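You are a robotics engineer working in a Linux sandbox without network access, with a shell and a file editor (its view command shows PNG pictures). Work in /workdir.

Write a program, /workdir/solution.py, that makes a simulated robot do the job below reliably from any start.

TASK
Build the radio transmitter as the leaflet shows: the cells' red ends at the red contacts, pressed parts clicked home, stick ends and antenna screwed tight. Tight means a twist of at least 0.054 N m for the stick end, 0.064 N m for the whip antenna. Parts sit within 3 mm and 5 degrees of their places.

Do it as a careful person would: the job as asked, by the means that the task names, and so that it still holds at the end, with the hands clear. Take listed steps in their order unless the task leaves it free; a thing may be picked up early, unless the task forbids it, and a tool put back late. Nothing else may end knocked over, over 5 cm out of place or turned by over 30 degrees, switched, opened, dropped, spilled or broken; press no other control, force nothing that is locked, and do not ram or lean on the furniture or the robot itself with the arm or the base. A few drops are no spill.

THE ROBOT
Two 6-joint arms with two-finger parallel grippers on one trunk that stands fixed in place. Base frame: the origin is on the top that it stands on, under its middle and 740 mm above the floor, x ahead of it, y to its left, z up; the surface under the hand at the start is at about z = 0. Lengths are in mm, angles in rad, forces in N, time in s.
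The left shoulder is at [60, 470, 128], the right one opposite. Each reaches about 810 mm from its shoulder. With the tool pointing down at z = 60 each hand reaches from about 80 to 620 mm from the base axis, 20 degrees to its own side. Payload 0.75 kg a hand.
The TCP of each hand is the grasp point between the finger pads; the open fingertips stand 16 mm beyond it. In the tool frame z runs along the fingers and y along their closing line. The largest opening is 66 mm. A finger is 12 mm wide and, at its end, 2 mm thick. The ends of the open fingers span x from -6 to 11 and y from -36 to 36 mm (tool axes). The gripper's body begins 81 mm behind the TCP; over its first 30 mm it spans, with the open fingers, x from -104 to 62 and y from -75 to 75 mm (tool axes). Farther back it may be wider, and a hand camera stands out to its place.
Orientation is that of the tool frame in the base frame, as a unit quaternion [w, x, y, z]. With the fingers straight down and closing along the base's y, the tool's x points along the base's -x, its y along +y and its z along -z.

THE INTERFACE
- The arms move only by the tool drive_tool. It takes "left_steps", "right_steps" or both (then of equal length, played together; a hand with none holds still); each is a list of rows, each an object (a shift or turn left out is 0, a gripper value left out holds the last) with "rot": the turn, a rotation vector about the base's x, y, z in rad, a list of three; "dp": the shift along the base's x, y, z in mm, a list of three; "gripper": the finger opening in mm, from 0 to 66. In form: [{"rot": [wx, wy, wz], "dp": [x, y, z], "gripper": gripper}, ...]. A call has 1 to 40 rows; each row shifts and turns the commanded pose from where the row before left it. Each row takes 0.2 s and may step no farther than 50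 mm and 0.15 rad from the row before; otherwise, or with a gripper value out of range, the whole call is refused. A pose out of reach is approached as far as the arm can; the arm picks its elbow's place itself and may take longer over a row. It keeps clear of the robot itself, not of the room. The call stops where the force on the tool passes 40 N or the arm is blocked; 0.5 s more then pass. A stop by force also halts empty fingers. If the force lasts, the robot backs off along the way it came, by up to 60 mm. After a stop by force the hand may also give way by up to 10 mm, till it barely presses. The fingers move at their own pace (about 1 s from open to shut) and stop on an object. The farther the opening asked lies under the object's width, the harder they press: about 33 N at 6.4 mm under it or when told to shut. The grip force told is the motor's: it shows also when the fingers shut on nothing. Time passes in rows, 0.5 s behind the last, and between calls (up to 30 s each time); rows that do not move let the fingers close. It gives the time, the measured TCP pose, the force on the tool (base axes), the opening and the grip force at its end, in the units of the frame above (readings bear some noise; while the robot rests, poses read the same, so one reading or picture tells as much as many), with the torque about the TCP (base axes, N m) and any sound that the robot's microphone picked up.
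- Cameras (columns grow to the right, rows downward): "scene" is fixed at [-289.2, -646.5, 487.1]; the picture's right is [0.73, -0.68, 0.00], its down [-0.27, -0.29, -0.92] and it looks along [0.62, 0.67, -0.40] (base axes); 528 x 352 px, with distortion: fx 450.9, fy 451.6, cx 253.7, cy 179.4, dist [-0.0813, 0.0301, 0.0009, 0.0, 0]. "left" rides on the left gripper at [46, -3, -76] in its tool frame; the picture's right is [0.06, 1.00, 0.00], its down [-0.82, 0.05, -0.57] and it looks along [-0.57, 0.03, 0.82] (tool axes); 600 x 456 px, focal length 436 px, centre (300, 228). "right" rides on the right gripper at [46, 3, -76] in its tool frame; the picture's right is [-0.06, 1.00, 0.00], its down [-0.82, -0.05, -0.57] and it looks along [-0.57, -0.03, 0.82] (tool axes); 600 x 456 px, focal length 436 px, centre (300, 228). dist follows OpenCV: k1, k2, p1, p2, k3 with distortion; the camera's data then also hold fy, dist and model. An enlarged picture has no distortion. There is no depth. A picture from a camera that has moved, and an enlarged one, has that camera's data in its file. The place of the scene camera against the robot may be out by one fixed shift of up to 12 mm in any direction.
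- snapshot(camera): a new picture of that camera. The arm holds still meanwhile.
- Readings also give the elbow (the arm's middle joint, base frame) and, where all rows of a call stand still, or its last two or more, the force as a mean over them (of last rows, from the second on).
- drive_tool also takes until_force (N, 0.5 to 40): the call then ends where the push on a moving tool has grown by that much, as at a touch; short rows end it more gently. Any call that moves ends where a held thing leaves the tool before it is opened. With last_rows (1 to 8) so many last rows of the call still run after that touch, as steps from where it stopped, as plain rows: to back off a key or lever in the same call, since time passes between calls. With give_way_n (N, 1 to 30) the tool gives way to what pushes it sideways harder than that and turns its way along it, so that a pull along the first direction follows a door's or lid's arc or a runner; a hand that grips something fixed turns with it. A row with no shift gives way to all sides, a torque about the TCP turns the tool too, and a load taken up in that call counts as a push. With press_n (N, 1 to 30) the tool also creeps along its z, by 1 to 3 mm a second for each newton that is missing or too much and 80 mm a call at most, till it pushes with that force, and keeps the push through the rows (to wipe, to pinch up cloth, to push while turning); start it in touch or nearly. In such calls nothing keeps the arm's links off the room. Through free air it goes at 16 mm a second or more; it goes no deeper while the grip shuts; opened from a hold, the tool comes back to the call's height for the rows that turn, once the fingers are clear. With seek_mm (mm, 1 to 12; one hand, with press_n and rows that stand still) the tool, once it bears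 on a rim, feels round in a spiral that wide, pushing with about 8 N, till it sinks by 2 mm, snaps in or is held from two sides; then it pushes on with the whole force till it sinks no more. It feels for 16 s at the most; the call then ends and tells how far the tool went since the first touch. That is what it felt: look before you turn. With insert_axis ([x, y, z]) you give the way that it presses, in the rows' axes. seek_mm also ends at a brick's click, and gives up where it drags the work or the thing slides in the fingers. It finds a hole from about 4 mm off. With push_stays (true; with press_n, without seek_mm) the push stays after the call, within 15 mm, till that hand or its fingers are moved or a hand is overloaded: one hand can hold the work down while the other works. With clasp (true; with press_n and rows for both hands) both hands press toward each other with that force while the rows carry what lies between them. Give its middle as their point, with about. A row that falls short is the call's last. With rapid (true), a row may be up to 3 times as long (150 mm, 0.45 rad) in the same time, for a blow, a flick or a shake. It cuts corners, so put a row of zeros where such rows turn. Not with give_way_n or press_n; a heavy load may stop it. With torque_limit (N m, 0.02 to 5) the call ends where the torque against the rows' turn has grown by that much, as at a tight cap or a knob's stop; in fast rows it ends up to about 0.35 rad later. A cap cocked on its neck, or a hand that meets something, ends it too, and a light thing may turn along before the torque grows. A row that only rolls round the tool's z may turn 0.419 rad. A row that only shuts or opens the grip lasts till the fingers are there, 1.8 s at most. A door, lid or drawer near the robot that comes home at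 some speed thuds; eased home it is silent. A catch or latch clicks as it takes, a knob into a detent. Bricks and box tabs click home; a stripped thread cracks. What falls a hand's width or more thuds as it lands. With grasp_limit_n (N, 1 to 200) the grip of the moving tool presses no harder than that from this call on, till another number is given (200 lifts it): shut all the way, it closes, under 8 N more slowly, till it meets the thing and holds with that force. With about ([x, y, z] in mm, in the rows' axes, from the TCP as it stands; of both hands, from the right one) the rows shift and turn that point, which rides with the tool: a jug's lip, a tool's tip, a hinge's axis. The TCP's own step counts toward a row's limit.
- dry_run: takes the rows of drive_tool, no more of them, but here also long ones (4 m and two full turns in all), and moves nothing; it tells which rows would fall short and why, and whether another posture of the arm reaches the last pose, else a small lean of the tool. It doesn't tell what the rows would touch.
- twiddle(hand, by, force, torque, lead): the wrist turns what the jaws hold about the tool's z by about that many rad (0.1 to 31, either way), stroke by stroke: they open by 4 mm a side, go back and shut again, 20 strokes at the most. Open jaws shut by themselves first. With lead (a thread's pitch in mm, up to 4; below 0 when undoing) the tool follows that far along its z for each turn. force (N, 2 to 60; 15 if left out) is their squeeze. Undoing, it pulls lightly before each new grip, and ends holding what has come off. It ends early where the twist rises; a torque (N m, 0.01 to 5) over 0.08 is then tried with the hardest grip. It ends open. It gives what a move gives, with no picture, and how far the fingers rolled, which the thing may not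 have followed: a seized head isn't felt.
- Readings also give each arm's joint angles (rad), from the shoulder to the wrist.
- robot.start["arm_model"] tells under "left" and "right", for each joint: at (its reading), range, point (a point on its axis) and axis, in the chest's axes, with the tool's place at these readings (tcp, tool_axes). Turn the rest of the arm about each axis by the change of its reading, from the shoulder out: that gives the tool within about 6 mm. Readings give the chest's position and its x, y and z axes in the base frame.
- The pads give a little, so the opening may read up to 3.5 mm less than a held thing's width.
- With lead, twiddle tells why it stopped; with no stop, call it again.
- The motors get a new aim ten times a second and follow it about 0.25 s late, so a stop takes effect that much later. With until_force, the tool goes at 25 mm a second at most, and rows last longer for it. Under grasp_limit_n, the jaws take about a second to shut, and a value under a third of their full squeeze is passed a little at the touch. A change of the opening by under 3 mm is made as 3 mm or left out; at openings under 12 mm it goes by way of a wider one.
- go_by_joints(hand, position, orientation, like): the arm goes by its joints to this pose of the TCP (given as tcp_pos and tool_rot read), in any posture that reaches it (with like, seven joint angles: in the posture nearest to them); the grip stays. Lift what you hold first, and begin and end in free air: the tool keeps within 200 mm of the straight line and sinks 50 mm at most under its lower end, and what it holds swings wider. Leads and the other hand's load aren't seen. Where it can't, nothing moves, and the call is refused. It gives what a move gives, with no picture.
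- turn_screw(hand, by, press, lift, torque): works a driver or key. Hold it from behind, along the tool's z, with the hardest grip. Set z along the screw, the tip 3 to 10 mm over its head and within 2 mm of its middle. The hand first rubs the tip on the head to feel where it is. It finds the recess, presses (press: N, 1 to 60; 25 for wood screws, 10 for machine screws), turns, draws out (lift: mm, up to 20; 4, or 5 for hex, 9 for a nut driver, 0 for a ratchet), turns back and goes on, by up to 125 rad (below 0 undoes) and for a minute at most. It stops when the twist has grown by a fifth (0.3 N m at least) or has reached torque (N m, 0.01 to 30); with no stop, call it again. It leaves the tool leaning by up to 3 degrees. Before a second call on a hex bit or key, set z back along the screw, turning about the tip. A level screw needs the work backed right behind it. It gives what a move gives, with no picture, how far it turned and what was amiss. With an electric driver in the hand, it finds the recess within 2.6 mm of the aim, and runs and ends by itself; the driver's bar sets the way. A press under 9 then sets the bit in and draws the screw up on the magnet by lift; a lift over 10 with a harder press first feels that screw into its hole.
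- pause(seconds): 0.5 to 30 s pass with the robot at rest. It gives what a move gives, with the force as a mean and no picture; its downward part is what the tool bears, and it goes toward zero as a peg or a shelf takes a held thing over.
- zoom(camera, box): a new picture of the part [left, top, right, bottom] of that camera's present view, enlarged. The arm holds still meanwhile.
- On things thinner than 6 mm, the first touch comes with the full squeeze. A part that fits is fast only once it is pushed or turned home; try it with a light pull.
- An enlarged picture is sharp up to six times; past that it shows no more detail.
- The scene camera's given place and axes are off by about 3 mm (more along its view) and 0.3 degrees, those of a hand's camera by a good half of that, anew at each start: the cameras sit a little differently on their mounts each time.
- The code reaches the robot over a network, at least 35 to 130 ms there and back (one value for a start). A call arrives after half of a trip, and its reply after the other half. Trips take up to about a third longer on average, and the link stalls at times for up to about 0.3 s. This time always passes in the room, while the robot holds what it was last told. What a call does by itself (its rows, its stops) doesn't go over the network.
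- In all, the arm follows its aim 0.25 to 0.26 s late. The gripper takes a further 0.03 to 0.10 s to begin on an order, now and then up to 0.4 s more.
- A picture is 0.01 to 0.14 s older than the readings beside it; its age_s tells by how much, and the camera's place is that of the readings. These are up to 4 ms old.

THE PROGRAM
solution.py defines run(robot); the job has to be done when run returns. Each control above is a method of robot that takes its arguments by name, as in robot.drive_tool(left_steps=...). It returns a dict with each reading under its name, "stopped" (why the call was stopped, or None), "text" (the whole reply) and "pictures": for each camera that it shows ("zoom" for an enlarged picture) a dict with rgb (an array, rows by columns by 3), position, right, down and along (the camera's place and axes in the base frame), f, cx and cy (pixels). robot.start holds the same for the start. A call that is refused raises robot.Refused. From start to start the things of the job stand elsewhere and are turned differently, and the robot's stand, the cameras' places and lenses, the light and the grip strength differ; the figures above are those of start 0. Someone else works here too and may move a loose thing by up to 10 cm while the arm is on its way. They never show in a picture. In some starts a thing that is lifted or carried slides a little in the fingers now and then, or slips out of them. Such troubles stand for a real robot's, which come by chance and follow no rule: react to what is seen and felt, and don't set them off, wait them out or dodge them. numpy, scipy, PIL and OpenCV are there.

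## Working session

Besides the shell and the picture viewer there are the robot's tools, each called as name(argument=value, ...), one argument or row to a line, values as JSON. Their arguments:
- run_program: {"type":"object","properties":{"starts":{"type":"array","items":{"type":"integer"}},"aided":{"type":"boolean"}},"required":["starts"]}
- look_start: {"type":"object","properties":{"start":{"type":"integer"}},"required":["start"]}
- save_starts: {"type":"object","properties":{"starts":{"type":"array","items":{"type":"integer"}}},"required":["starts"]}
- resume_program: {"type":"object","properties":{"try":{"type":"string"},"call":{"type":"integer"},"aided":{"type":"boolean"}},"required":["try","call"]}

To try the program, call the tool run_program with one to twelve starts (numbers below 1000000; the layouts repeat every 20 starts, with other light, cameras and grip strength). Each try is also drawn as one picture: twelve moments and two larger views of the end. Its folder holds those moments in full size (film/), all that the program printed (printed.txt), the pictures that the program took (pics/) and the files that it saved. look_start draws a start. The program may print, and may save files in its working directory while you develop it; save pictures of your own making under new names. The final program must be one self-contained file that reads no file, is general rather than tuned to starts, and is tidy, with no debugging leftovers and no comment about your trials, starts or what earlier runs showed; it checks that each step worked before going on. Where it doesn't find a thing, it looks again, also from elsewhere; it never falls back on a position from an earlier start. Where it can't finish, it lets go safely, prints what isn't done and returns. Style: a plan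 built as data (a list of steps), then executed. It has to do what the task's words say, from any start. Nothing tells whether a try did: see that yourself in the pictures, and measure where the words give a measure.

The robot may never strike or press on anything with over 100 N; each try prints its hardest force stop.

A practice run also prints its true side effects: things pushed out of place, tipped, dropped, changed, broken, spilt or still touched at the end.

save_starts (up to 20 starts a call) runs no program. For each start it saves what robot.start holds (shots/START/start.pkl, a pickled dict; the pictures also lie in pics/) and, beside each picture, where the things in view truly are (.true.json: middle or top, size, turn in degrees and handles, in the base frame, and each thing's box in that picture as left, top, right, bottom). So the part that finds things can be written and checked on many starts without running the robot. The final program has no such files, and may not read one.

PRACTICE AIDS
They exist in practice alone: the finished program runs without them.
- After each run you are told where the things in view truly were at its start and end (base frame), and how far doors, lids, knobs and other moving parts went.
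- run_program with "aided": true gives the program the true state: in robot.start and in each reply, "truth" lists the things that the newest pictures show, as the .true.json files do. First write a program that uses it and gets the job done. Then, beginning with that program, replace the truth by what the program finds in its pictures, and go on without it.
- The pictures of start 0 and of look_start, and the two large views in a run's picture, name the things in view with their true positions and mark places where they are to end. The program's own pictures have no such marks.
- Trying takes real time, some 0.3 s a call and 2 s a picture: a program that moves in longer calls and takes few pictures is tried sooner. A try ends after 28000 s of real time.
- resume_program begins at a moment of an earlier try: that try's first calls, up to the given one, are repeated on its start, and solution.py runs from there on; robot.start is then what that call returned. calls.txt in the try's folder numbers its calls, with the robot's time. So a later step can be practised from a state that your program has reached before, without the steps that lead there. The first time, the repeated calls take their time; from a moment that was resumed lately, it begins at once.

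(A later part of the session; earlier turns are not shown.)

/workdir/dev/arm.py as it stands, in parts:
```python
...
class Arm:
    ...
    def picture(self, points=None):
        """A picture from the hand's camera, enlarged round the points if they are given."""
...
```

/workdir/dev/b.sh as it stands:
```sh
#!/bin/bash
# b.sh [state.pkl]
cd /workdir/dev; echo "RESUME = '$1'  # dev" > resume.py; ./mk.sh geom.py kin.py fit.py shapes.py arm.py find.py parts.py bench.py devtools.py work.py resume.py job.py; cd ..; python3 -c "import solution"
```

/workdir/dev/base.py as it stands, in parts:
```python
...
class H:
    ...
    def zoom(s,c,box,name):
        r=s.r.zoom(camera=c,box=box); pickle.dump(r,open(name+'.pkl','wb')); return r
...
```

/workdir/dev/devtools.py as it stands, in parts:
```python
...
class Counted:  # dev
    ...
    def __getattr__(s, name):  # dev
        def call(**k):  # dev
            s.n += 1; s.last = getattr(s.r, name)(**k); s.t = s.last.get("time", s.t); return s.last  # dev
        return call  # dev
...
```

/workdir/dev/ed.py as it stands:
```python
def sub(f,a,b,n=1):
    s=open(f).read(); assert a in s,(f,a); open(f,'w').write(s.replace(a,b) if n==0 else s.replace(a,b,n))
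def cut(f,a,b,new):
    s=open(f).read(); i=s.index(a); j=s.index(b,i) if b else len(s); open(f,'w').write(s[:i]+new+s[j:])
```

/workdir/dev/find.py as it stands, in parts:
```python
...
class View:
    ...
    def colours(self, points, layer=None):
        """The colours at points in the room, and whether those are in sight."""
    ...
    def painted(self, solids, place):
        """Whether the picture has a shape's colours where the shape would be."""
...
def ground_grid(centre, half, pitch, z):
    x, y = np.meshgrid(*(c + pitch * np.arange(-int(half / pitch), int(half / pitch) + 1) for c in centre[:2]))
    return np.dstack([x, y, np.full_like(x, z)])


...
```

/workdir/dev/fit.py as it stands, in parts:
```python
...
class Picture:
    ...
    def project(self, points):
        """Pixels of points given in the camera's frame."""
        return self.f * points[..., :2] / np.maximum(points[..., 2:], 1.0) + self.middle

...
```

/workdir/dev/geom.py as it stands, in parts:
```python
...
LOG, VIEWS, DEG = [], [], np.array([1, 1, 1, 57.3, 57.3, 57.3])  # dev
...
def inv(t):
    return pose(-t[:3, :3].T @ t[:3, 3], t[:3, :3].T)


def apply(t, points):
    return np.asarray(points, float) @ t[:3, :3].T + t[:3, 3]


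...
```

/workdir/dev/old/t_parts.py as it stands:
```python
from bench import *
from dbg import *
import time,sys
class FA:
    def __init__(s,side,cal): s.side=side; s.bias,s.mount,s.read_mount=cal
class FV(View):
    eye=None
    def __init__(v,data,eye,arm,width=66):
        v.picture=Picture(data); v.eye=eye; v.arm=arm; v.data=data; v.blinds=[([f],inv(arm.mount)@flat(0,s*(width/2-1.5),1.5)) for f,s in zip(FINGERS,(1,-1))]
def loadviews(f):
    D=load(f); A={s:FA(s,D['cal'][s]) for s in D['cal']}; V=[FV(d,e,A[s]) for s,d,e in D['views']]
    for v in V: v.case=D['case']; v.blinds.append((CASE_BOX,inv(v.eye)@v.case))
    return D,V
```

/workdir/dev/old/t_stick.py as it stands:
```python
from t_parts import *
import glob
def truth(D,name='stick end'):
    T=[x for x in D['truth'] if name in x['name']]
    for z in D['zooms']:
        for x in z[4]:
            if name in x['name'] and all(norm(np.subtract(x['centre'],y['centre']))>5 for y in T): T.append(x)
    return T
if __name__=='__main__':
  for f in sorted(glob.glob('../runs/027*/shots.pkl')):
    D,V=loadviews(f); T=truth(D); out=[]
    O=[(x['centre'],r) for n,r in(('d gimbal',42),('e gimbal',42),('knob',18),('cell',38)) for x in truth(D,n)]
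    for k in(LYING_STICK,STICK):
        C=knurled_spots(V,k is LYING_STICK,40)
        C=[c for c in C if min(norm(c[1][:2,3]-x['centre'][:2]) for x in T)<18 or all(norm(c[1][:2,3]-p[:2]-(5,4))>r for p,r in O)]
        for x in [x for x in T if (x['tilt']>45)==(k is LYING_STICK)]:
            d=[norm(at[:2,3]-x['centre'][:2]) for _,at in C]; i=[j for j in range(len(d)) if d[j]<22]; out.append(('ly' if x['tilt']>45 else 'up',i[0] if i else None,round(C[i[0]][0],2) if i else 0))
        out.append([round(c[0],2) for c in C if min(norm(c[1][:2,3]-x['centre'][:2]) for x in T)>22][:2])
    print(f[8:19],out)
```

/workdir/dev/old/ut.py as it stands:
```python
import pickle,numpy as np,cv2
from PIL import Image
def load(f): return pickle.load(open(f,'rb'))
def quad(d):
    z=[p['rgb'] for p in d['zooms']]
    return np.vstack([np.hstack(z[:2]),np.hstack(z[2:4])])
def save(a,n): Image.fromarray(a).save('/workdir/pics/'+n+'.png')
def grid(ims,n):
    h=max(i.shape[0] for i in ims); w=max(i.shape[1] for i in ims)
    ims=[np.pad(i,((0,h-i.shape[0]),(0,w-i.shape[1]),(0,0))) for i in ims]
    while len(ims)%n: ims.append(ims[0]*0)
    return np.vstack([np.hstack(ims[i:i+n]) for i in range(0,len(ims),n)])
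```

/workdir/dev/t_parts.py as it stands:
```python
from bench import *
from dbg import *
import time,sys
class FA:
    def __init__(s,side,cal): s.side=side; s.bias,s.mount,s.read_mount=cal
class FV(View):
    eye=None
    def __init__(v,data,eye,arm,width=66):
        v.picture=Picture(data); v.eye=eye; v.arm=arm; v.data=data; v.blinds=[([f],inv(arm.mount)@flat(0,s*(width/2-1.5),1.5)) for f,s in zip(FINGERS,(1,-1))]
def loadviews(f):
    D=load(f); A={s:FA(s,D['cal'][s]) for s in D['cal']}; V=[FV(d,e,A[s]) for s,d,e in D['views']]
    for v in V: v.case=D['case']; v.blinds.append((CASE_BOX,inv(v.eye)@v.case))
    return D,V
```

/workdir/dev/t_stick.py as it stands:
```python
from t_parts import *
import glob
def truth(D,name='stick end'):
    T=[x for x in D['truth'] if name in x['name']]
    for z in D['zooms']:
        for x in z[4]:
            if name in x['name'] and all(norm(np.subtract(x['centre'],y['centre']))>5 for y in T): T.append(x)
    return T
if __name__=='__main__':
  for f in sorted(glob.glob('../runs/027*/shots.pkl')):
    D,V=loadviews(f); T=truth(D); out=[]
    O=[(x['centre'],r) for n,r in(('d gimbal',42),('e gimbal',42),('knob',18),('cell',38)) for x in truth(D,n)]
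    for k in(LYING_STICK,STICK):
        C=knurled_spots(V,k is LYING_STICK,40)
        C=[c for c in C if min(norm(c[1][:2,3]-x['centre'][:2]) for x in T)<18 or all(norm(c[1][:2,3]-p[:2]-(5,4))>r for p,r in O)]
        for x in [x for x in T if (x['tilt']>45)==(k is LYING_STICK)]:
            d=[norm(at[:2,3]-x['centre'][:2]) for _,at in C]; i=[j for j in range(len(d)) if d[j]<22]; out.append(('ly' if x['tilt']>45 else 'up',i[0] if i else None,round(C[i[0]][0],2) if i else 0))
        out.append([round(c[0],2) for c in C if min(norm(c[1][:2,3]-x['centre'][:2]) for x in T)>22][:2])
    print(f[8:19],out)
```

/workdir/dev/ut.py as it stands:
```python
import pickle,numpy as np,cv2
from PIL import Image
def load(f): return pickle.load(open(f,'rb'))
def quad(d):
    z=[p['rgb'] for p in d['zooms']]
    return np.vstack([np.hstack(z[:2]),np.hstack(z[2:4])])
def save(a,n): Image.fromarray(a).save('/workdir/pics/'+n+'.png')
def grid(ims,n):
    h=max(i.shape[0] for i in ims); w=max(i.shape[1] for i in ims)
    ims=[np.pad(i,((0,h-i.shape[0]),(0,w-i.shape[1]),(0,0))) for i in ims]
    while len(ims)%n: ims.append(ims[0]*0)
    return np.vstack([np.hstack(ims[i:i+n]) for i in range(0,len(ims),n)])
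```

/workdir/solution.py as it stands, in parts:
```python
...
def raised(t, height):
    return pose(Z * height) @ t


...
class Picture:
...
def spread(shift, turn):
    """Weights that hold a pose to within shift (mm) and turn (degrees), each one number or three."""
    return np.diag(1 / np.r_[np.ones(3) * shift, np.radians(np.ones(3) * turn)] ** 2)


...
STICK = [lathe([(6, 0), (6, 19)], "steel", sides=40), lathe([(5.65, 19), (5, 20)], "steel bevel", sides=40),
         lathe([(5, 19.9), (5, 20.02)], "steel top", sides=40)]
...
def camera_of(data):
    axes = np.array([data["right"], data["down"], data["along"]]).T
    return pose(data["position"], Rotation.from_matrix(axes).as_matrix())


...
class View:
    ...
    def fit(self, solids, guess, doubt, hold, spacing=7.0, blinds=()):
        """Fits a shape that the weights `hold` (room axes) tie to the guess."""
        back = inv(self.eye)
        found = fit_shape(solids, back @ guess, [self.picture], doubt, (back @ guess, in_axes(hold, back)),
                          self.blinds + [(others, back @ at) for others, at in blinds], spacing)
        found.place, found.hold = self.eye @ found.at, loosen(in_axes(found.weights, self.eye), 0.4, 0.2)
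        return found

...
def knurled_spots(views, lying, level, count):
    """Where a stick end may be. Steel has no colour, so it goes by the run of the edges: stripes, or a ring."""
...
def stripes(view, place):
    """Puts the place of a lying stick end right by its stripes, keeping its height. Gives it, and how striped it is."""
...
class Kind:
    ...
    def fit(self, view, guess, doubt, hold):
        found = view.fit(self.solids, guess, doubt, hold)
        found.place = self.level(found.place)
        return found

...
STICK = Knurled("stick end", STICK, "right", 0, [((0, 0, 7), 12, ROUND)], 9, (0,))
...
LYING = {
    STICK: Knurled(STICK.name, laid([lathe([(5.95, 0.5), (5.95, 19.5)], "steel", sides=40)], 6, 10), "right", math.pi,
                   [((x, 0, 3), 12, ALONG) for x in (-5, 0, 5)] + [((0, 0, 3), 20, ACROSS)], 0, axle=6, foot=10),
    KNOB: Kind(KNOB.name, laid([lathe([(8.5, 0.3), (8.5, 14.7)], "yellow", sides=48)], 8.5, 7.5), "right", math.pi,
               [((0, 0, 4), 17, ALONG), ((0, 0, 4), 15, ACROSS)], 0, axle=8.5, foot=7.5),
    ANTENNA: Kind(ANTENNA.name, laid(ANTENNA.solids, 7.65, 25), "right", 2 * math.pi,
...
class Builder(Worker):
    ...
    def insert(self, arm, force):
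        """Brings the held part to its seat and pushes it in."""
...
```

```bash
cd /workdir; ls runs/040_start58 | head -20; ls runs/040_start58/pics | tail -5; cat dev/t_stick5.py; cat dev/sheet.py; du -sh runs; df -h /workdir | tail -1
```

```text
c032.png
c040.png
c049.png
c064.png
c073.png
c081.png
c090.png
c098.png
c107.png
c115.png
c127.png
c139.png
c262.png
calls.txt
film
film.png
log.txt
o001_hover.jpg
o002_inspect.jpg
o003_hover.jpg
995_right.png
997_right.json
997_right.png
999_right.json
999_right.png
from t_stick import *
ims=[]; F=[]
for f in sorted(glob.glob('../runs/027*/shots.pkl')):
  D,V=loadviews(f); A=V[0].arm; T=truth(D)
  for i,(p,data,eye,w,tr) in enumerate(D['zooms']):
    near=[x for x in T if norm(np.subtract(x['centre'][:2],p[:2])+(5,4))<25 and x['tilt']>45]
    v=FV(data,eye,A,w); k=LYING_STICK; R=[]; t=time.time()
    C=knurled_spots([v],True,2)
    if not C: continue
    p1,sc=max((stripes(v,raised(at,3)) for s,at in C),key=lambda r:r[1])
    if not near:
        if not(min(norm(np.subtract(x["centre"][:2],p1[:2,3])) for x in T)>20 and sc>.42): continue
    else: continue
    im=data['rgb'].copy(); at=inv(eye)@p1; P,N,a,b=outline(k.solids,at,v.picture,v.blinds,5); px=v.picture.project(apply(at,P))
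    for q in px: cv2.circle(im,(int(q[0]),int(q[1])),1,(255,0,0),-1)
    c=np.clip(px.mean(0).astype(int),120,np.array(im.shape[1::-1])-120); im=np.ascontiguousarray(im[c[1]-120:c[1]+120,c[0]-120:c[0]+120]); cv2.putText(im,'%s %d %.2f'%(f[17:19],i,sc),(2,14),0,.5,(255,255,0)); ims.append(im)
ims+=[ims[0]*0]*(-len(ims)%6); print(sorted(F)[::-1][:12])
cv2.imwrite('../pics/a.png',np.vstack([np.hstack(ims[k:k+6]) for k in range(0,len(ims),6)])[...,::-1])
import sys,glob,cv2,numpy as np
from ut import grid
d=sys.argv[1]; n=int(sys.argv[2]); sc=float(sys.argv[3]); ims=[]
for k in sys.argv[4:]:
    for f in sorted(glob.glob(f'{d}/o{int(k):03d}_*.jpg') if k.isdigit() else glob.glob(f'{d}/{k}')):
        im=cv2.resize(cv2.imread(f),None,fx=sc,fy=sc,interpolation=cv2.INTER_AREA); cv2.putText(im,f.split('/')[-1][:-4],(4,14),0,.5,(0,0,255),1); ims.append(im)
cv2.imwrite('/workdir/pics/a.png',grid(ims,n))
12G	runs
/dev/vda        252G   13G   69G  16% /
```

```bash
cd /workdir; grep -A1 "^inspect stick" runs/040_start58/log.txt | grep -v "^--" | cut -c1-220 | head -40; cd dev; python3 sheet.py ../runs/040_start58 4 0.6 $(grep -A1 "^inspect stick" ../runs/040_start58/log.txt | grep " pic " | awk '{print $2}' | head -12)
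```

```text
inspect stick end 6 [ 274.63 -213.3     3.  ] [0.72 0.69 0.5  0.13 0.7  0.66 0.63 0.47 0.07 0.64] 0.72 100 [ 275.78 -210.91    3.  ] [  0.     0.   128.74]
      pic 86
inspect stick end 6 [ 332.47 -396.24    0.  ] [ 0.43  0.    0.36  0.07  0.42  0.37 -0.06  0.31  0.02  0.36  0.31  0.37] 0.43 100 [ 332.58 -396.06    3.  ] [  0.     0.   135.81]
      pic 90
inspect stick end 0.0 [ 309.41 -161.87    3.  ] [ 0.96  0.01  0.04  0.01  0.96  0.9   0.01 -0.02 -0.05  0.85] 0.96 130 [ 309.71 -161.34    3.47] [ 0.04 -0.05 -1.11]
      pic 91
inspect stick end 6 [ 333.33 -395.38    3.  ] [0.69 0.66 0.37 0.04 0.69 0.63 0.6  0.29 0.02 0.63 0.57 0.56] 0.69 100 [ 332.8 -396.8    3. ] [  0.     0.   134.66]
      pic 105
inspect stick end 6 [ 333.71 -395.26    3.  ] [ 0.54  0.    0.44  0.44  0.54  0.48 -0.06  0.34  0.37  0.48  0.42  0.36] 0.54 100 [ 332.51 -396.18    3.  ] [  0.    0.  135.1]
      pic 106
inspect stick end 6 [ 333.2 -395.4    3. ] [ 0.48  0.    0.39  0.13  0.47  0.42 -0.06  0.42  0.06  0.41  0.36  0.29] 0.48 100 [ 332.56 -395.87    3.  ] [  0.     0.   135.15]
      pic 107
inspect stick end 0.0 [ 382.61 -319.81    3.  ] [ 0.25  0.05  0.05  0.    0.22  0.38  0.03 -0.01 -0.06  0.36  0.33  0.25] 0.38 47 [ 384.59 -318.59    3.96] [-4.19 -6.26  0.76]
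      pic 108
inspect stick end 6 [ 333.05 -395.14    3.  ] [ 0.56  0.01  0.41  0.06  0.53  0.5  -0.05  0.39  0.06  0.47  0.44  0.4 ] 0.56 100 [ 332.61 -396.21    3.  ] [  0.     0.   134.99]
      pic 109
inspect stick end 6 [ 333.88 -394.66    3.  ] [ 0.67  0.04  0.25  0.06  0.7   0.61 -0.02  0.28  0.1   0.64  0.55  0.5 ] 0.7 100 [ 332.9  -396.22    3.  ] [  0.     0.   135.07]
      pic 110
inspect stick end 6 [ 333.61 -395.58    3.  ] [ 0.56  0.01  0.48  0.05  0.56  0.5  -0.05  0.46  0.07  0.5   0.44  0.46] 0.56 100 [ 332.83 -396.08    3.  ] [  0.     0.   134.94]
      pic 111
inspect stick end 0.0 [ 382.26 -320.11    3.  ] [ 0.16  0.03  0.    0.    0.25  0.31  0.03 -0.06 -0.06  0.37  0.14  0.33] 0.37 45 [ 384.81 -318.9     2.88] [-2.96 -6.48 -1.41]
      pic 112
inspect stick end 6 [ 333.06 -395.07    3.  ] [ 0.    0.35  0.27  0.06  0.35 -0.06  0.29  0.31  0.04  0.29 -0.12 -0.12] 0.35 100 [ 332.45 -395.95    3.  ] [  0.     0.   135.26]
      pic 113
inspect stick end 6 [ 334.12 -394.88    3.  ] [0.56 0.08 0.45 0.44 0.56 0.5  0.02 0.46 0.43 0.5  0.44 0.37] 0.56 100 [ 332.72 -395.78    3.  ] [  0.     0.   135.09]
      pic 114
inspect stick end 0.0 [ 382.5  -319.97    3.  ] [ 0.46  0.09  0.    0.    0.39  0.39  0.05 -0.06 -0.06  0.42  0.31  0.26] 0.46 47 [ 385.07 -318.63    2.75] [0.   0.   0.69]
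      pic 115
inspect stick end 0.0 [ 333.84 -395.2     3.  ] [ 0.38  0.    0.3   0.52  0.42  0.32 -0.06  0.33  0.43  0.36  0.26  0.25] 0.52 56 [ 331.47 -391.84    2.81] [ 0.   -0.    0.47]
      pic 116
inspect stick end 0.0 [ 442.52 -166.25    3.  ] [ 0.    0.12  0.45  0.49  0.   -0.06  0.06  0.44  0.44 -0.06 -0.12 -0.12] 0.49 62 [ 471.18 -142.25    3.45] [-1.69 -7.57  0.02]
      pic 117
inspect stick end 0.0 [ 382.66 -319.99    3.  ] [ 0.19  0.01  0.    0.01  0.19  0.3   0.01 -0.06 -0.05  0.17  0.28  0.27] 0.3 40 [ 385.93 -318.84    7.02] [-4.73  5.38 -0.84]
      pic 118
inspect stick end 0.0 [ 333.19 -395.44    3.  ] [ 0.4   0.01  0.4   0.46  0.41  0.34 -0.05  0.35  0.37  0.35  0.28  0.22] 0.46 51 [ 331.61 -392.03    2.89] [-0.01  0.    0.13]
      pic 119
inspect stick end 0.0 [ 333.71 -394.99    3.  ] [ 0.44  0.    0.43  0.45  0.42  0.38 -0.06  0.35  0.43  0.36  0.32  0.2 ] 0.45 49 [ 331.65 -391.91    3.16] [-0.   -0.    0.03]
      pic 120
inspect stick end 6 [ 333.13 -394.94    3.  ] [ 0.49  0.    0.44  0.4   0.49  0.43 -0.06  0.33  0.45  0.43  0.37  0.31] 0.49 100 [ 332.42 -396.23    3.  ] [  0.     0.   135.16]
      pic 121
```

View /workdir/pics/a.png

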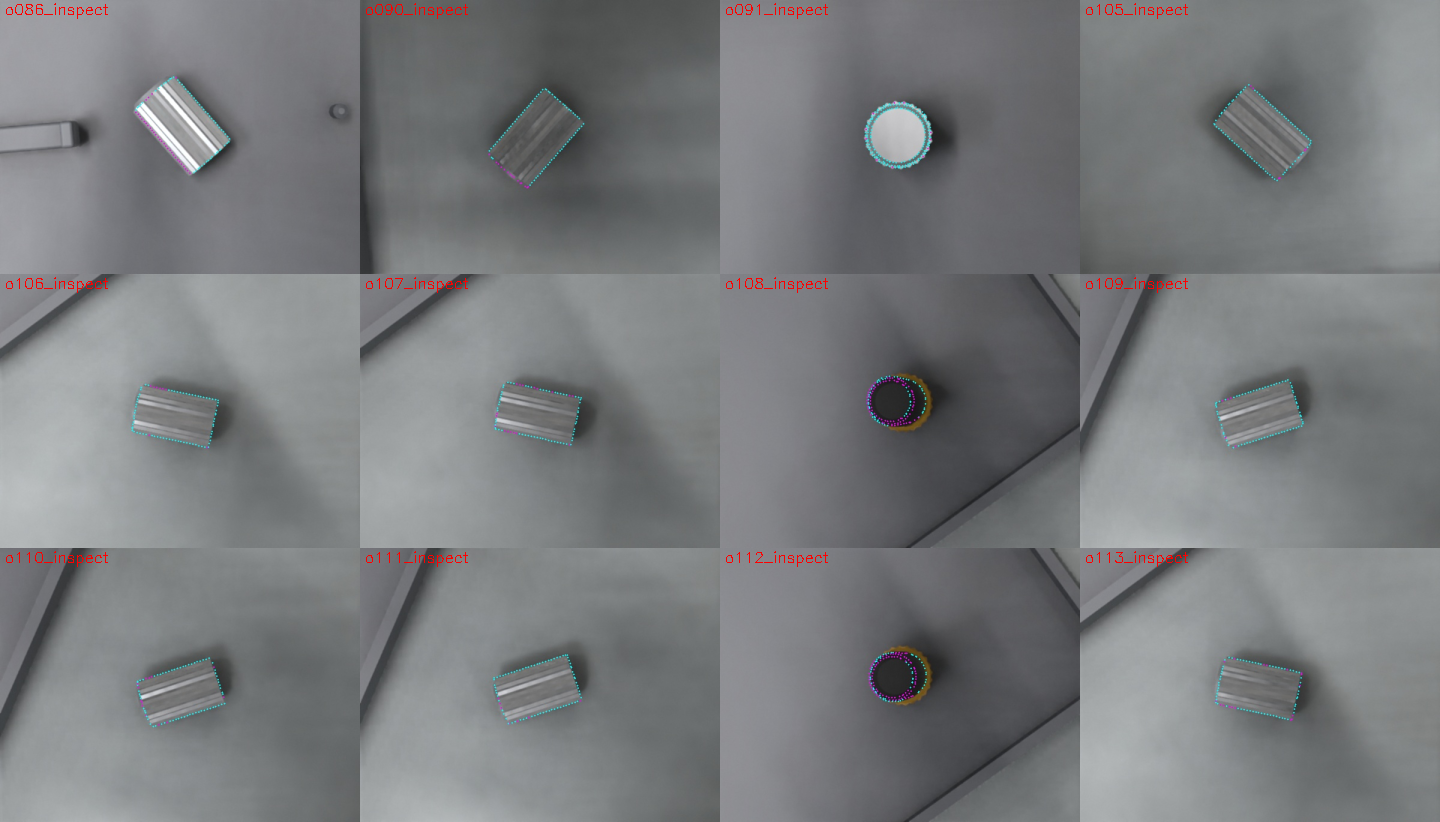

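```bash
cd /workdir; cat dev/t_stick.py; ls runs/040_start58/pics | grep -c zoom; ls runs/040_start58/pics | grep zoom | head -4; cat runs/040_start58/pics/$(ls runs/040_start58/pics | grep zoom | grep json | head -1); ls runs | wc -l; nproc; free -g; ls runs/040_start58 | grep -v "^o\|^c[0-9]"
```

```text
from t_parts import *
import glob
def truth(D,name='stick end'):
    T=[x for x in D['truth'] if name in x['name']]
    for z in D['zooms']:
        for x in z[4]:
            if name in x['name'] and all(norm(np.subtract(x['centre'],y['centre']))>5 for y in T): T.append(x)
    return T
if __name__=='__main__':
  for f in sorted(glob.glob('../runs/027*/shots.pkl')):
    D,V=loadviews(f); T=truth(D); out=[]
    O=[(x['centre'],r) for n,r in(('d gimbal',42),('e gimbal',42),('knob',18),('cell',38)) for x in truth(D,n)]
    for k in(LYING_STICK,STICK):
        C=knurled_spots(V,k is LYING_STICK,40)
        C=[c for c in C if min(norm(c[1][:2,3]-x['centre'][:2]) for x in T)<18 or all(norm(c[1][:2,3]-p[:2]-(5,4))>r for p,r in O)]
        for x in [x for x in T if (x['tilt']>45)==(k is LYING_STICK)]:
            d=[norm(at[:2,3]-x['centre'][:2]) for _,at in C]; i=[j for j in range(len(d)) if d[j]<22]; out.append(('ly' if x['tilt']>45 else 'up',i[0] if i else None,round(C[i[0]][0],2) if i else 0))
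        out.append([round(c[0],2) for c in C if min(norm(c[1][:2,3]-x['centre'][:2]) for x in T)>22][:2])
    print(f[8:19],out)
180
059_zoom.json
059_zoom.png
1003_zoom.json
1003_zoom.png
{"position": [313.9, 12.0, 144.6], "right": [-0.6242, -0.7813, 0.0027], "down": [-0.6302, 0.5055, 0.5893], "along": [-0.4618, 0.3662, -0.808], "f": 460.2, "cx": 283.3, "cy": 240.7, "age_s": 0.02}75
2
               total        used        free      shared  buff/cache   available
Mem:               3           0           3           0           0           3
Swap:              0           0           0
calls.txt
film
film.png
log.txt
pics
printed.txt
solution.py
state_0.pkl
state_1.pkl
state_10.pkl
state_11.pkl
state_12.pkl
state_13.pkl
state_2.pkl
state_3.pkl
state_4.pkl
state_5.pkl
state_6.pkl
state_7.pkl
state_8.pkl
state_9.pkl
```

```bash
cd /workdir/dev; cat > t_ly.py <<'E'
import sys,glob,json,pickle,time
sys.path.insert(0,'/workdir')
from solution import *
class FV(View):
    def __init__(s,data):
        s.picture=Picture(data); s._eye=camera_of(data); s.blinds=[]; s.data=data
    @property
    def eye(s): return s._eye
def load(f):
    d=json.load(open(f)); d['rgb']=cv2.imread(f[:-4]+'png')[...,::-1].copy(); return d
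if __name__=='__main__':
  out=[]; k=LYING[STICK]; t=time.time()
  for D in sorted(glob.glob('../runs/0[34]*'))[int(sys.argv[1])::2]:
    for f in sorted(glob.glob(D+'/pics/*zoom.json')):
        d=json.load(open(f))
        if d['along'][2]>-0.93 or d['f']<900 or d['position'][2]<150: continue
        v=FV(load(f))
        C=knurled_spots([v],True,0.0,2)
        if not C: continue
        p,s=max((stripes(v,raised(at,3)) for _,at in C),key=lambda r:r[1])
        if s<0.12: continue
        o=v.fit(k.solids,p,1.0,spread((1,1,3),(0.5,0.5,2)))
        out.append((f,s,o.share,o.count,p))
    print(D,len(out),time.time()-t,flush=True)
  pickle.dump(out,open('ly%s.pkl'%sys.argv[1],'wb'))
E
(OMP_NUM_THREADS=1 python3 t_ly.py 0 > /tmp/l0.txt 2>&1 &); OMP_NUM_THREADS=1 python3 t_ly.py 1 | tail -2; sleep 5; tail -1 /tmp/l0.txt
```

```text
../runs/040_start60 53 22.61981773376465
../runs/040_start67 57 24.10101056098938
../runs/040_start65 57 19.652204513549805
```

```bash
cd /workdir/dev; cat > t_ly2.py <<'E'
from t_ly import *
from ut import grid
R=pickle.load(open('ly0.pkl','rb'))+pickle.load(open('ly1.pkl','rb'))
R.sort(key=lambda r:-r[1]); ims=[]
for f,s,sh,n,p in R:
    v=FV(load(f)); g=ground_grid((0,0),20,0.33,6.0)
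    im=np.uint8(np.clip(v.picture.colours(v.picture.project(apply(inv(v.eye)@p,g)),v.picture.raw),0,255))[...,::-1].copy()
    cv2.putText(im,'%.2f %.2f'%(s,sh),(2,12),0,.45,(0,255,255),1); cv2.putText(im,f.split('/')[2].replace('_start','/'),(2,116),0,.4,(0,255,255),1); ims.append(im)
cv2.imwrite('../pics/a.png',grid(ims,13))
E
python3 t_ly2.py
```

```text
(no output)
```

View /workdir/pics/a.png

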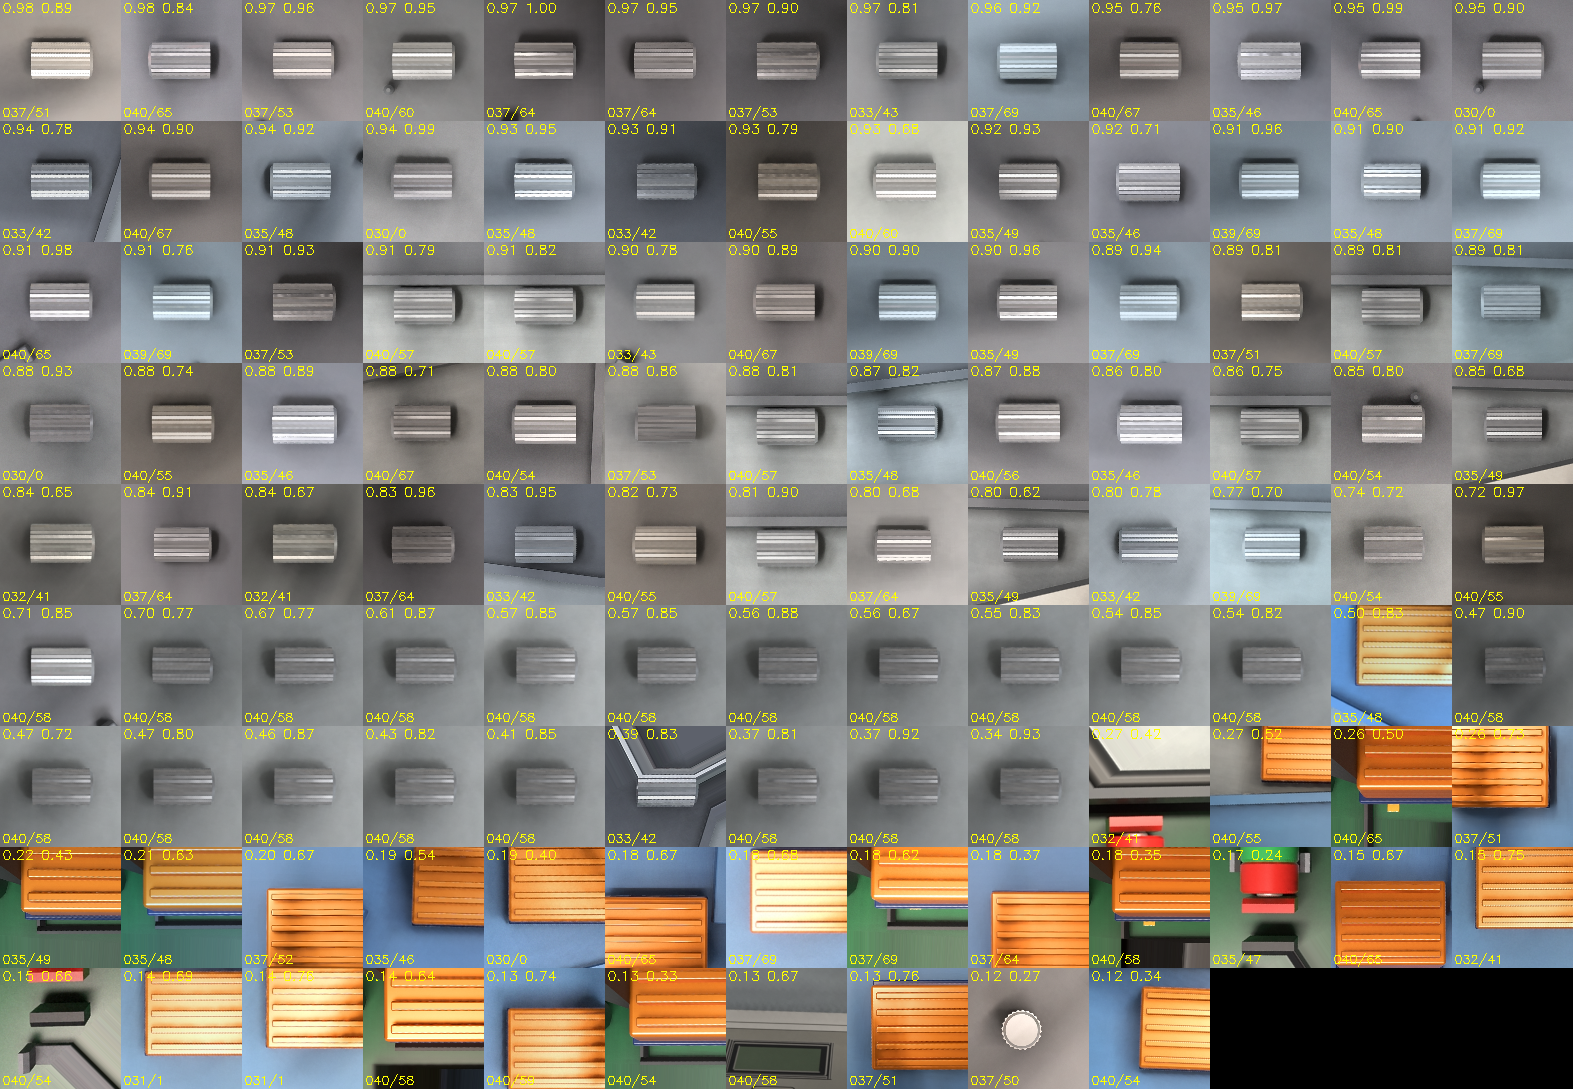

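```bash
cd /workdir/dev; cat > t_ly3.py <<'E'
from t_ly import *
from ut import grid
k=LYING[STICK]; R=[]
for f in sorted(glob.glob('../runs/027*/shots.pkl')):
    D=pickle.load(open(f,'rb'))
    for i,(p0,data,eye,w,tr) in enumerate(D['zooms']):
        v=FV(data); v._eye=eye
        for _,at in knurled_spots([v],True,0.0,2):
            p,s=stripes(v,raised(at,3))
            if s<0.15: continue
            o=v.fit(k.solids,p,1.0,spread((1,1,3),(0.5,0.5,2)))
            if v.painted(k.solids,p): R.append((f,s,o.share,v,p))
    del D
R.sort(key=lambda r:-r[1]); ims=[]
for f,s,sh,v,p in R:
    g=ground_grid((0,0),20,0.33,6.0)
    im=np.uint8(np.clip(v.picture.colours(v.picture.project(apply(inv(v.eye)@p,g)),v.picture.raw),0,255))[...,::-1].copy()
    cv2.putText(im,'%.2f %.2f'%(s,sh),(2,12),0,.45,(0,255,255),1); cv2.putText(im,f.split('/')[2].replace('_start','/'),(2,116),0,.4,(0,255,255),1); ims.append(im)
cv2.imwrite('../pics/a.png',grid(ims,13))
E
python3 t_ly3.py
```

```text
(no output)
```

View /workdir/pics/a.png

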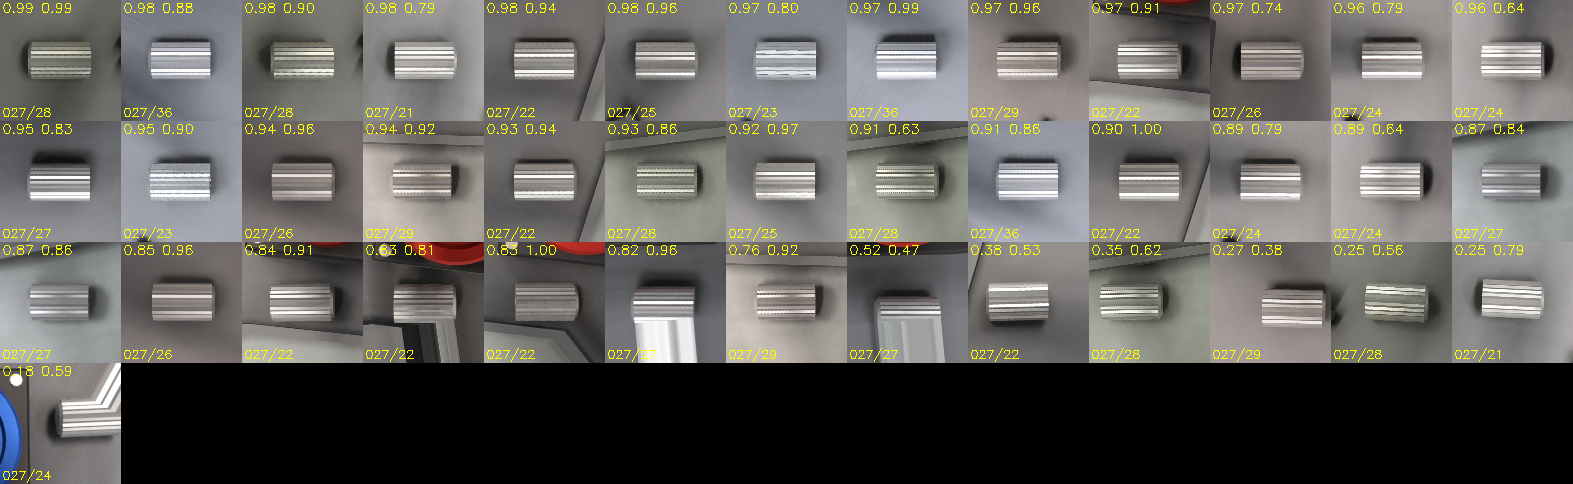

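```bash
cd /workdir; dev/S.sh 040_start60 | cut -c1-2500; awk '/===== second stick end/,0' runs/040_start60/log.txt | head -70 | cut -c1-220
```

```text
## /workdir/runs/040_start60

look round with the left hand r0 c0 s0 MB 121: 
look round with the right hand r45 c1 s29.8 MB 196: {align right [-5.71 -2.11 -0.01] [-0.64 -0.09] 0.1 [0.02 0.01 -0.05 1.9} 
set the case within reach r98 c3 s61.6 MB 243: {case ease -44.37 [276.71 36. -0.24] 85.09} {case goal [260. -20. 90.01] 17.46 21.0} H(7. 7.|0.54) {align left [0.22 0.25 -0.] [-0.03 0.] 0.22 [-0.64 0.35 -0.22 3.82 0.51} {case ease 16.11 [259.29 -18.02 0.14] 89.56} 
first cell r170 c6 s103.8 MB 295: I(0.99 @173,-309,-2) C(0.34/0.3) H(7. 7.|0.0) !!first cell the cell has moved!! I(1.0 @175,-175,-2) C(0.31/0.28) H(7. 7.|1.0) h0.88 h0.81 P-6.91 !!first cell the cell doesn't click home!! I(0.74 @297,-62,20) C(0.4/0.35) H(6.65 7.|0.74) h0.64 h0.72 P1.58* set0.89(0.7,1°) 
second cell r370 c15 s240.8 MB 295: I(0.99 @131,-241,-1) C(0.36/0.3) H(7. 7.|0.98) h0.88 h0.81 P0.17* set0.8(0.5,2°) 
radio module r442 c21 s293.2 MB 295: I(0.77 @227,197,4) C(0.36/0.36) H(7. 5.11|1.0) h0.9 h0.98 P-0.31* set0.86(1.0,0°) 
red gimbal r541 c25 s338.6 MB 308: I(0.9 @401,-193,4) C(0.31/0.25) H(7. 7.|0.81) h0.7 h0.62 s0.71[3.18, -0.18] P7.42 h0.72 h0.61 P7.34 !!red gimbal the red gimbal doesn't enter its seat!! h0.65 h0.62 s0.68[3.22, 0.13] P7.51 h0.68 s0.53[-0.42, -0.07] h0.61 P7.3 !!red gimbal the red gimbal doesn't enter its seat!! {spot 0.67 [366. -450. 0.]} I(0.91 @366,-451,-1) C(0.36/0.31) H(7. 7.|0.82) h0.69[-0.46, 0.06, 2.23, -0.12, -3.51, -0.1] s0.58[2.54, 0.66] h0.64 P7.67 h0.72 h0.63 P8.07 !!red gimbal the red gimbal doesn't enter its seat!! {spot 0.68 [258. -450. 0.]} I(0.91 @256,-451,-1) C(0.38/0.34) H(7. 7.|0.84) h0.75 h0.64 P-0.49 set0.75(0.8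,1°) 
blue gimbal r1005 c46 s609.4 MB 315: I(0.9 @324,-323,4) C(0.36/0.35) H(7. 7.|0.83) h0.65 h0.62 P0.02 set0.66(0.7,0°) 
face plate r1050 c49 s651.0 MB 315: I(0.97 @304,307,14) C(0.45/0.34) H(7. 7.|0.87) h0.91[1.68, -0.01, 9.0, -0.09, 4.45, 0.71] !!face plate the face plate has slid too far in the fingers!! I(0.97 @304,306,14) C(0.45/0.34) H(7. 7.|0.89) h0.87 h0.9 P0.53* set0.85(1.0,0°) 
screen r1167 c55 s759.4 MB 339: I(1.0 @181,318,5) C(0.39/0.34) H(7. 7.|0.94) h0.89 h0.85 P-0.47* set0.86(0.8,1°) 
first trim knob r1216 c58 s801.2 MB 339: I(0.81 @244,-257,4) C(0.36/0.36) H(7. 7.|0.73) h0.6 h0.61 P0.34* set0.67(0.2,1°) 
second trim knob r1260 c61 s843.2 MB 339: I(0.82 @440,-350,4) C(-0.79/-0.72) H(3.3 1.2|0.64) h0.71 h0.7 P0.3* set0.69(0.2,1°) 
first stick end r1307 c63 s882.6 MB 339: I(0.95 @345,-223,3) {ends [0.013, 0.13] [344.37 -223.1 4.37] 63.07} {lean grasp 16.0 -0.14} {spot 0.63 [168. -198. 0.]} H(7. 7.|0.94) I(0.98 @169,-198,0) {ends [0.306, 0.011] [168.88 -198.39 0.] 135.05} {lean grasp 16.0 0.18} {spot 0.68 [162.09 -234. 9.85]} H(7. 7.|0.99) I(0.98 @170,-233,-1) C(0.4/0.36) H(7. 7.|0.6) h0.81 h0.74 P1.3 set0.75(1.1,0°) set0.71(0.8,1°) 
second stick end r1522 c69 s1069.5 MB 339: I(0.94 @331,-181,3) C(0.33/0.36) H(7. 7.|0.71) h0.67[0.73, -0.18, 1.4, -0.23, 4.68, -0.19] h0.75 P2.81 set0.28(0.5,1°) set0.28(0.4,1°) !!second stick end the stick end doesn't stand on its thread!! I(0.82 @233,23,37) C(0.23/0.26) H(7. 7.|0.25) !!second stick end the stick end has moved!! I(0.53 @486,-146,3) I(0.32 @401,-341,18) I(0.54 @485,-146,3) I(0.38 @400,-340,17) I(0.55 @485,-128,2) C(-1.22/-1.19) H(1.2 1.2|0.28) !!second stick end the stick end has moved!! I(0.52 @485,-146,3) I(0.34 @401,-340,20) I(0.51 @485,-145,3) I(0.32 @400,-341,5) I(0.56 @486,-142,4) C(-0.55/-0.52) H(1.73 7.|0.24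) !!second stick end the stick end has moved!! I(0.32 @400,-341,5) I(0.54 @487,-146,2) I(0.56 @487,-145,2) C(-1.2/-1.17) H(1.2 1.2|0.21) !!second stick end the stick end has moved!! I(0.5 @487,-144,3) I(0.41 @400,-340,22) I(0.32 @400,-341,6) I(0.6 @487,-147,3) C(-1.1/-1.07) H(1.2 1.2|0.24) !!second stick end the stick end has moved!! 
end r1798 c111 s1355.9:
===== second stick end real 1522 cpu 69 sim 1069.5 MB 339
STATE 13 call 942
candidates 0.0 [(1.01, 0.0, array([ 330., -181.])), (0.8, 0.0, array([ 399., -340.])), (0.83, 6, array([497.,  12.])), (0.77, 6, array([ 401., -333.]))]
inspect stick end 0.0 [ 330.13 -181.19    3.  ] [ 0.94  0.04  0.02  0.01  0.94  0.9   0.03 -0.04 -0.05  0.9 ] 0.94 126 [ 330.64 -180.83    3.35] [ 0.01  0.05 -0.87]
      pic 136
   painted [1.]
choose 0.33 12 [ 1.15 -2.77 23.  ] [-0.38  0.92  0.  ] [1. 0. 0.] pick alone 0.36
hover [7. 7.] 0.71 141 [ 0.18 -0.12  1.04  0.07  0.05 -0.39] [ 330.82 -180.95    4.39] [ 0.08  0.1  -1.26]
      pic 137
   down 15 [-0.81  0.64 -0.1  -0.19  0.04  0.3 ] [0.2 0.1 4.1] 0.9
   down 5 [ 0.05  0.92 -0.32 -0.14  0.03  0.22] [0.8 0.9 3.2] 0.0
   down 0 [ 0.03  0.08 -0.26 -0.16  0.01  0.17] [0.7 0.2 3. ] 0.0
gripped 10.6 12 [0.6 1.1 5.6]
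in hand 0.67 78 [ 0.73 -0.18  1.4  -0.23  4.68 -0.19] [ 3.72 -0.14 24.14] 10.6
      pic 138
sight [0.82] 217 [ 0.07 -0.01  0.13 -0.02 -0.05  0.11]
      pic 139
   down 29 [  0.65  -1.79 -17.09  -1.51   0.99  -0.23] [ 4.2 13.2 -0.8] 0.0
   down 21 [ 0.86 -2.79 -3.75 -1.92  0.94 -0.39] [ 1.5  2.5 -4.3] 0.0
   down 15 [ 0.15  0.62  7.05 -1.29  0.72 -0.38] [ 0.2 -1.6 -2.9] 0.0
in hand 0.75 82 [-0.19  0.02  0.64 -0.07  0.32 -0.12] [ 3.53 -0.12 24.77] 10.6
      pic 140
sight [0.86] 222 [-0.1  -0.17 -0.01  0.02 -0.   -0.05]
      pic 141
   aim [ -0.61  -1.08 -22.11   1.36  -0.98  -0.  ]
   down 12.5 [ 0.2   1.76 -3.77 -0.5   0.42 -0.11] [ 5.5 13.5  0.2] 0.0
   down 11.6 [-0.26  0.35 -2.73 -0.4   0.29 -0.14] [ 4.1 12.5 -0.8] 0.0
   down 8.5 [-0.06 -0.65  0.38 -0.32  0.2  -0.25] [ 4.7 12.   0. ] 0.0
   down 6.5 [ 0.02  0.24  2.62 -0.09  0.14 -0.22] [ 2.6  9.8 -0.9] 0.0
   press 0.93 8.94 [240.01  27.93] [ 4.2 10.3  0. ] 10.6
   press 0.16 5.47 [239.56  26.64] [ 3.5 10.9  0. ] 10.6
   press 1.23 5.48 [239.6   27.06] [2.4 7.1 0.6] 10.6
   press 2.87 5.28 [239.75  27.29] [2.8 6.  0. ] 10.6
   press 3.72 4.06 [239.19  25.5 ] [ 0.   0.6 -0.7] 10.6
   press 5.23 4.19 [239.16  25.52] [0.6 3.4 0.4] 10.6
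   press 6.25 3.11 [239.44  25.82] [2.  4.5 1.7] 10.6
   press 7.5 2.81 [239.62  25.99] [2.4 5.7 3.9] 10.6
pressed 2.81 []
sight [0.84] 213 [-0.02 -0.05 -0.21 -0.   -0.03  0.01]
      pic 142
set 0.28 52 [-0.32 -0.33 -0.08 -0.04  0.57  0.01]
      pic 143
sight [0.91] 350 [ 0.1   0.14  0.37 -0.01 -0.02 -0.02]
      pic 144
set 0.28 53 [-0.38 -0.07  0.07 -0.74  0.63  0.02]
      pic 145
TROUBLE second stick end the stick end doesn't stand on its thread
case? right 0.61 0.94 204 [256.95 -24.22   0.15] 87.98
case? right 0.62 0.92 194 [256.81 -23.9    0.02] 88.0
candidates 33.0 [(1.04, 0.0, array([232.,  24.])), (0.95, 0.0, array([207., -21.])), (1.03, 6, array([239.,  23.])), (0.9, 6, array([292.,  -4.])), (0.87, 6, array([290., -46.]))]
inspect stick end 0.0 [232.06  23.92  36.  ] [ 0.82  0.36  0.    0.14  0.77  0.66  0.36 -0.06  0.08  0.64] 0.82 84 [232.92  22.61  36.77] [ 0.    0.04 -0.09]
      pic 146
   painted [1.]
choose 0.23 12 [ 2.77  1.15 23.  ] [-0.92 -0.38  0.  ] [-0. -1.  0.] pick alone 0.26
hover [7. 7.] 0.25 47 [ 0.98  0.31  2.1  -0.09  0.05 -1.89] [233.9   22.92  38.87] [-0.08  0.09 -1.98]
      pic 147
TROUBLE second stick end the stick end has moved
case? right 0.61 0.93 192 [257.13 -24.29  -0.02] 87.95
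candidates 0.0 [(0.77, 0.0, array([ 400., -342.])), (0.71, 0.0, array([516., -15.])), (0.88, 6, array([498.,  12.])), (0.8, 6, array([ 460., -165.]))]
inspect stick end 0.0 [ 459.94 -164.52    3.  ] [ 0.    0.01  0.53  0.45  0.   -0.06 -0.05  0.51  0.47 -0.06 -0.12 -0.12] 0.53 53 [ 485.8  -145.89    2.65] [ 0.09  0.   -0.42]
      pic 148
inspect stick end 0.0 [ 400.34 -341.61    3.  ] [ 0.22  0.2   0.01  0.    0.31  0.31  0.17 -0.05 -0.06  0.26  0.28  0.29] 0.32 64 [ 400.72 -340.54   17.58] [-2.79 -0.56  0.22]
      pic 149
candidates 0.0 [(0.76, 0.0, array([ 401., -340.])), (0.7, 0.0, array([516., -16.])), (0.66, 0.0, array([507.,   2.])), (0.83, 6, array([498.,  13.])), (0.81, 6, array([ 460., -170.])), (0.78, 6, array([495.,   1.]))]
inspect stick end 0.0 [ 460.04 -169.65    3.  ] [ 0.04  0.    0.54  0.2   0.   -0.02 -0.06  0.48  0.13 -0.06 -0.08 -0.1 ] 0.54 55 [ 485.25 -145.76    3.21] [ 0.02 -0.04  0.64]
      pic 150
inspect stick end 0.0 [ 400.52 -339.73    3.  ] [ 0.28  0.07  0.    0.    0.19  0.3   0.04 -0.06 -0.06  0.33  0.26  0.37] 0.38 74 [ 400.49 -340.48   16.8 ] [-2.32 -0.7  -0.19]
      pic 151
candidates 0.0 [(0.79, 0.0, array([ 397., -342.])), (0.69, 0.0, array([516., -15.])), (0.65, 0.0, array([507.,   3.])), (0.56, 0.0, array([513.,  23.])), (0.82, 6, array([498.,  12.])), (0.81, 6, array([ 460., -158.])), 
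inspect stick end 0.0 [ 460.15 -157.7     3.  ] [ 0.01  0.    0.48  0.55  0.11 -0.05 -0.06  0.52  0.47  0.05 -0.11 -0.08] 0.55 56 [ 485.43 -128.14    2.14] [ 0.   -0.    1.62]
```

```bash
cd /workdir/dev; python3 - <<'E'
from ed import *
sub('devtools.py','''s.n += 1; s.last = getattr(s.r, name)(**k); s.t = s.last.get("time", s.t); return s.last  # dev''',
'''s.n += 1; s.last = getattr(s.r, name)(**k); s.t = s.last.get("time", s.t)  # dev
            for side in "left", "right":  # dev
                rows = k.get(side + "_steps")  # dev
                if rows: print(s.n, "line", LOG[0].tell(), side, len(rows), "dp", sum(np.array(r.get("dp", (0, 0, 0.))) for r in rows), "rot", sum(np.array(r.get("rot", (0, 0, 0.))) for r in rows) * 57.3, {a: b for a, b in k.items() if "steps" not in a and a != "about"}, "->", s.last[side + "_tcp_pos"], s.last[side + "_contact_force"], s.last[side + "_joint angles"], s.t, file=open("rows.txt", "a"))  # dev
            return s.last  # dev''')
E
./b.sh /workdir/runs/040_start60/state_13.pkl
```

```text
(no output)
```

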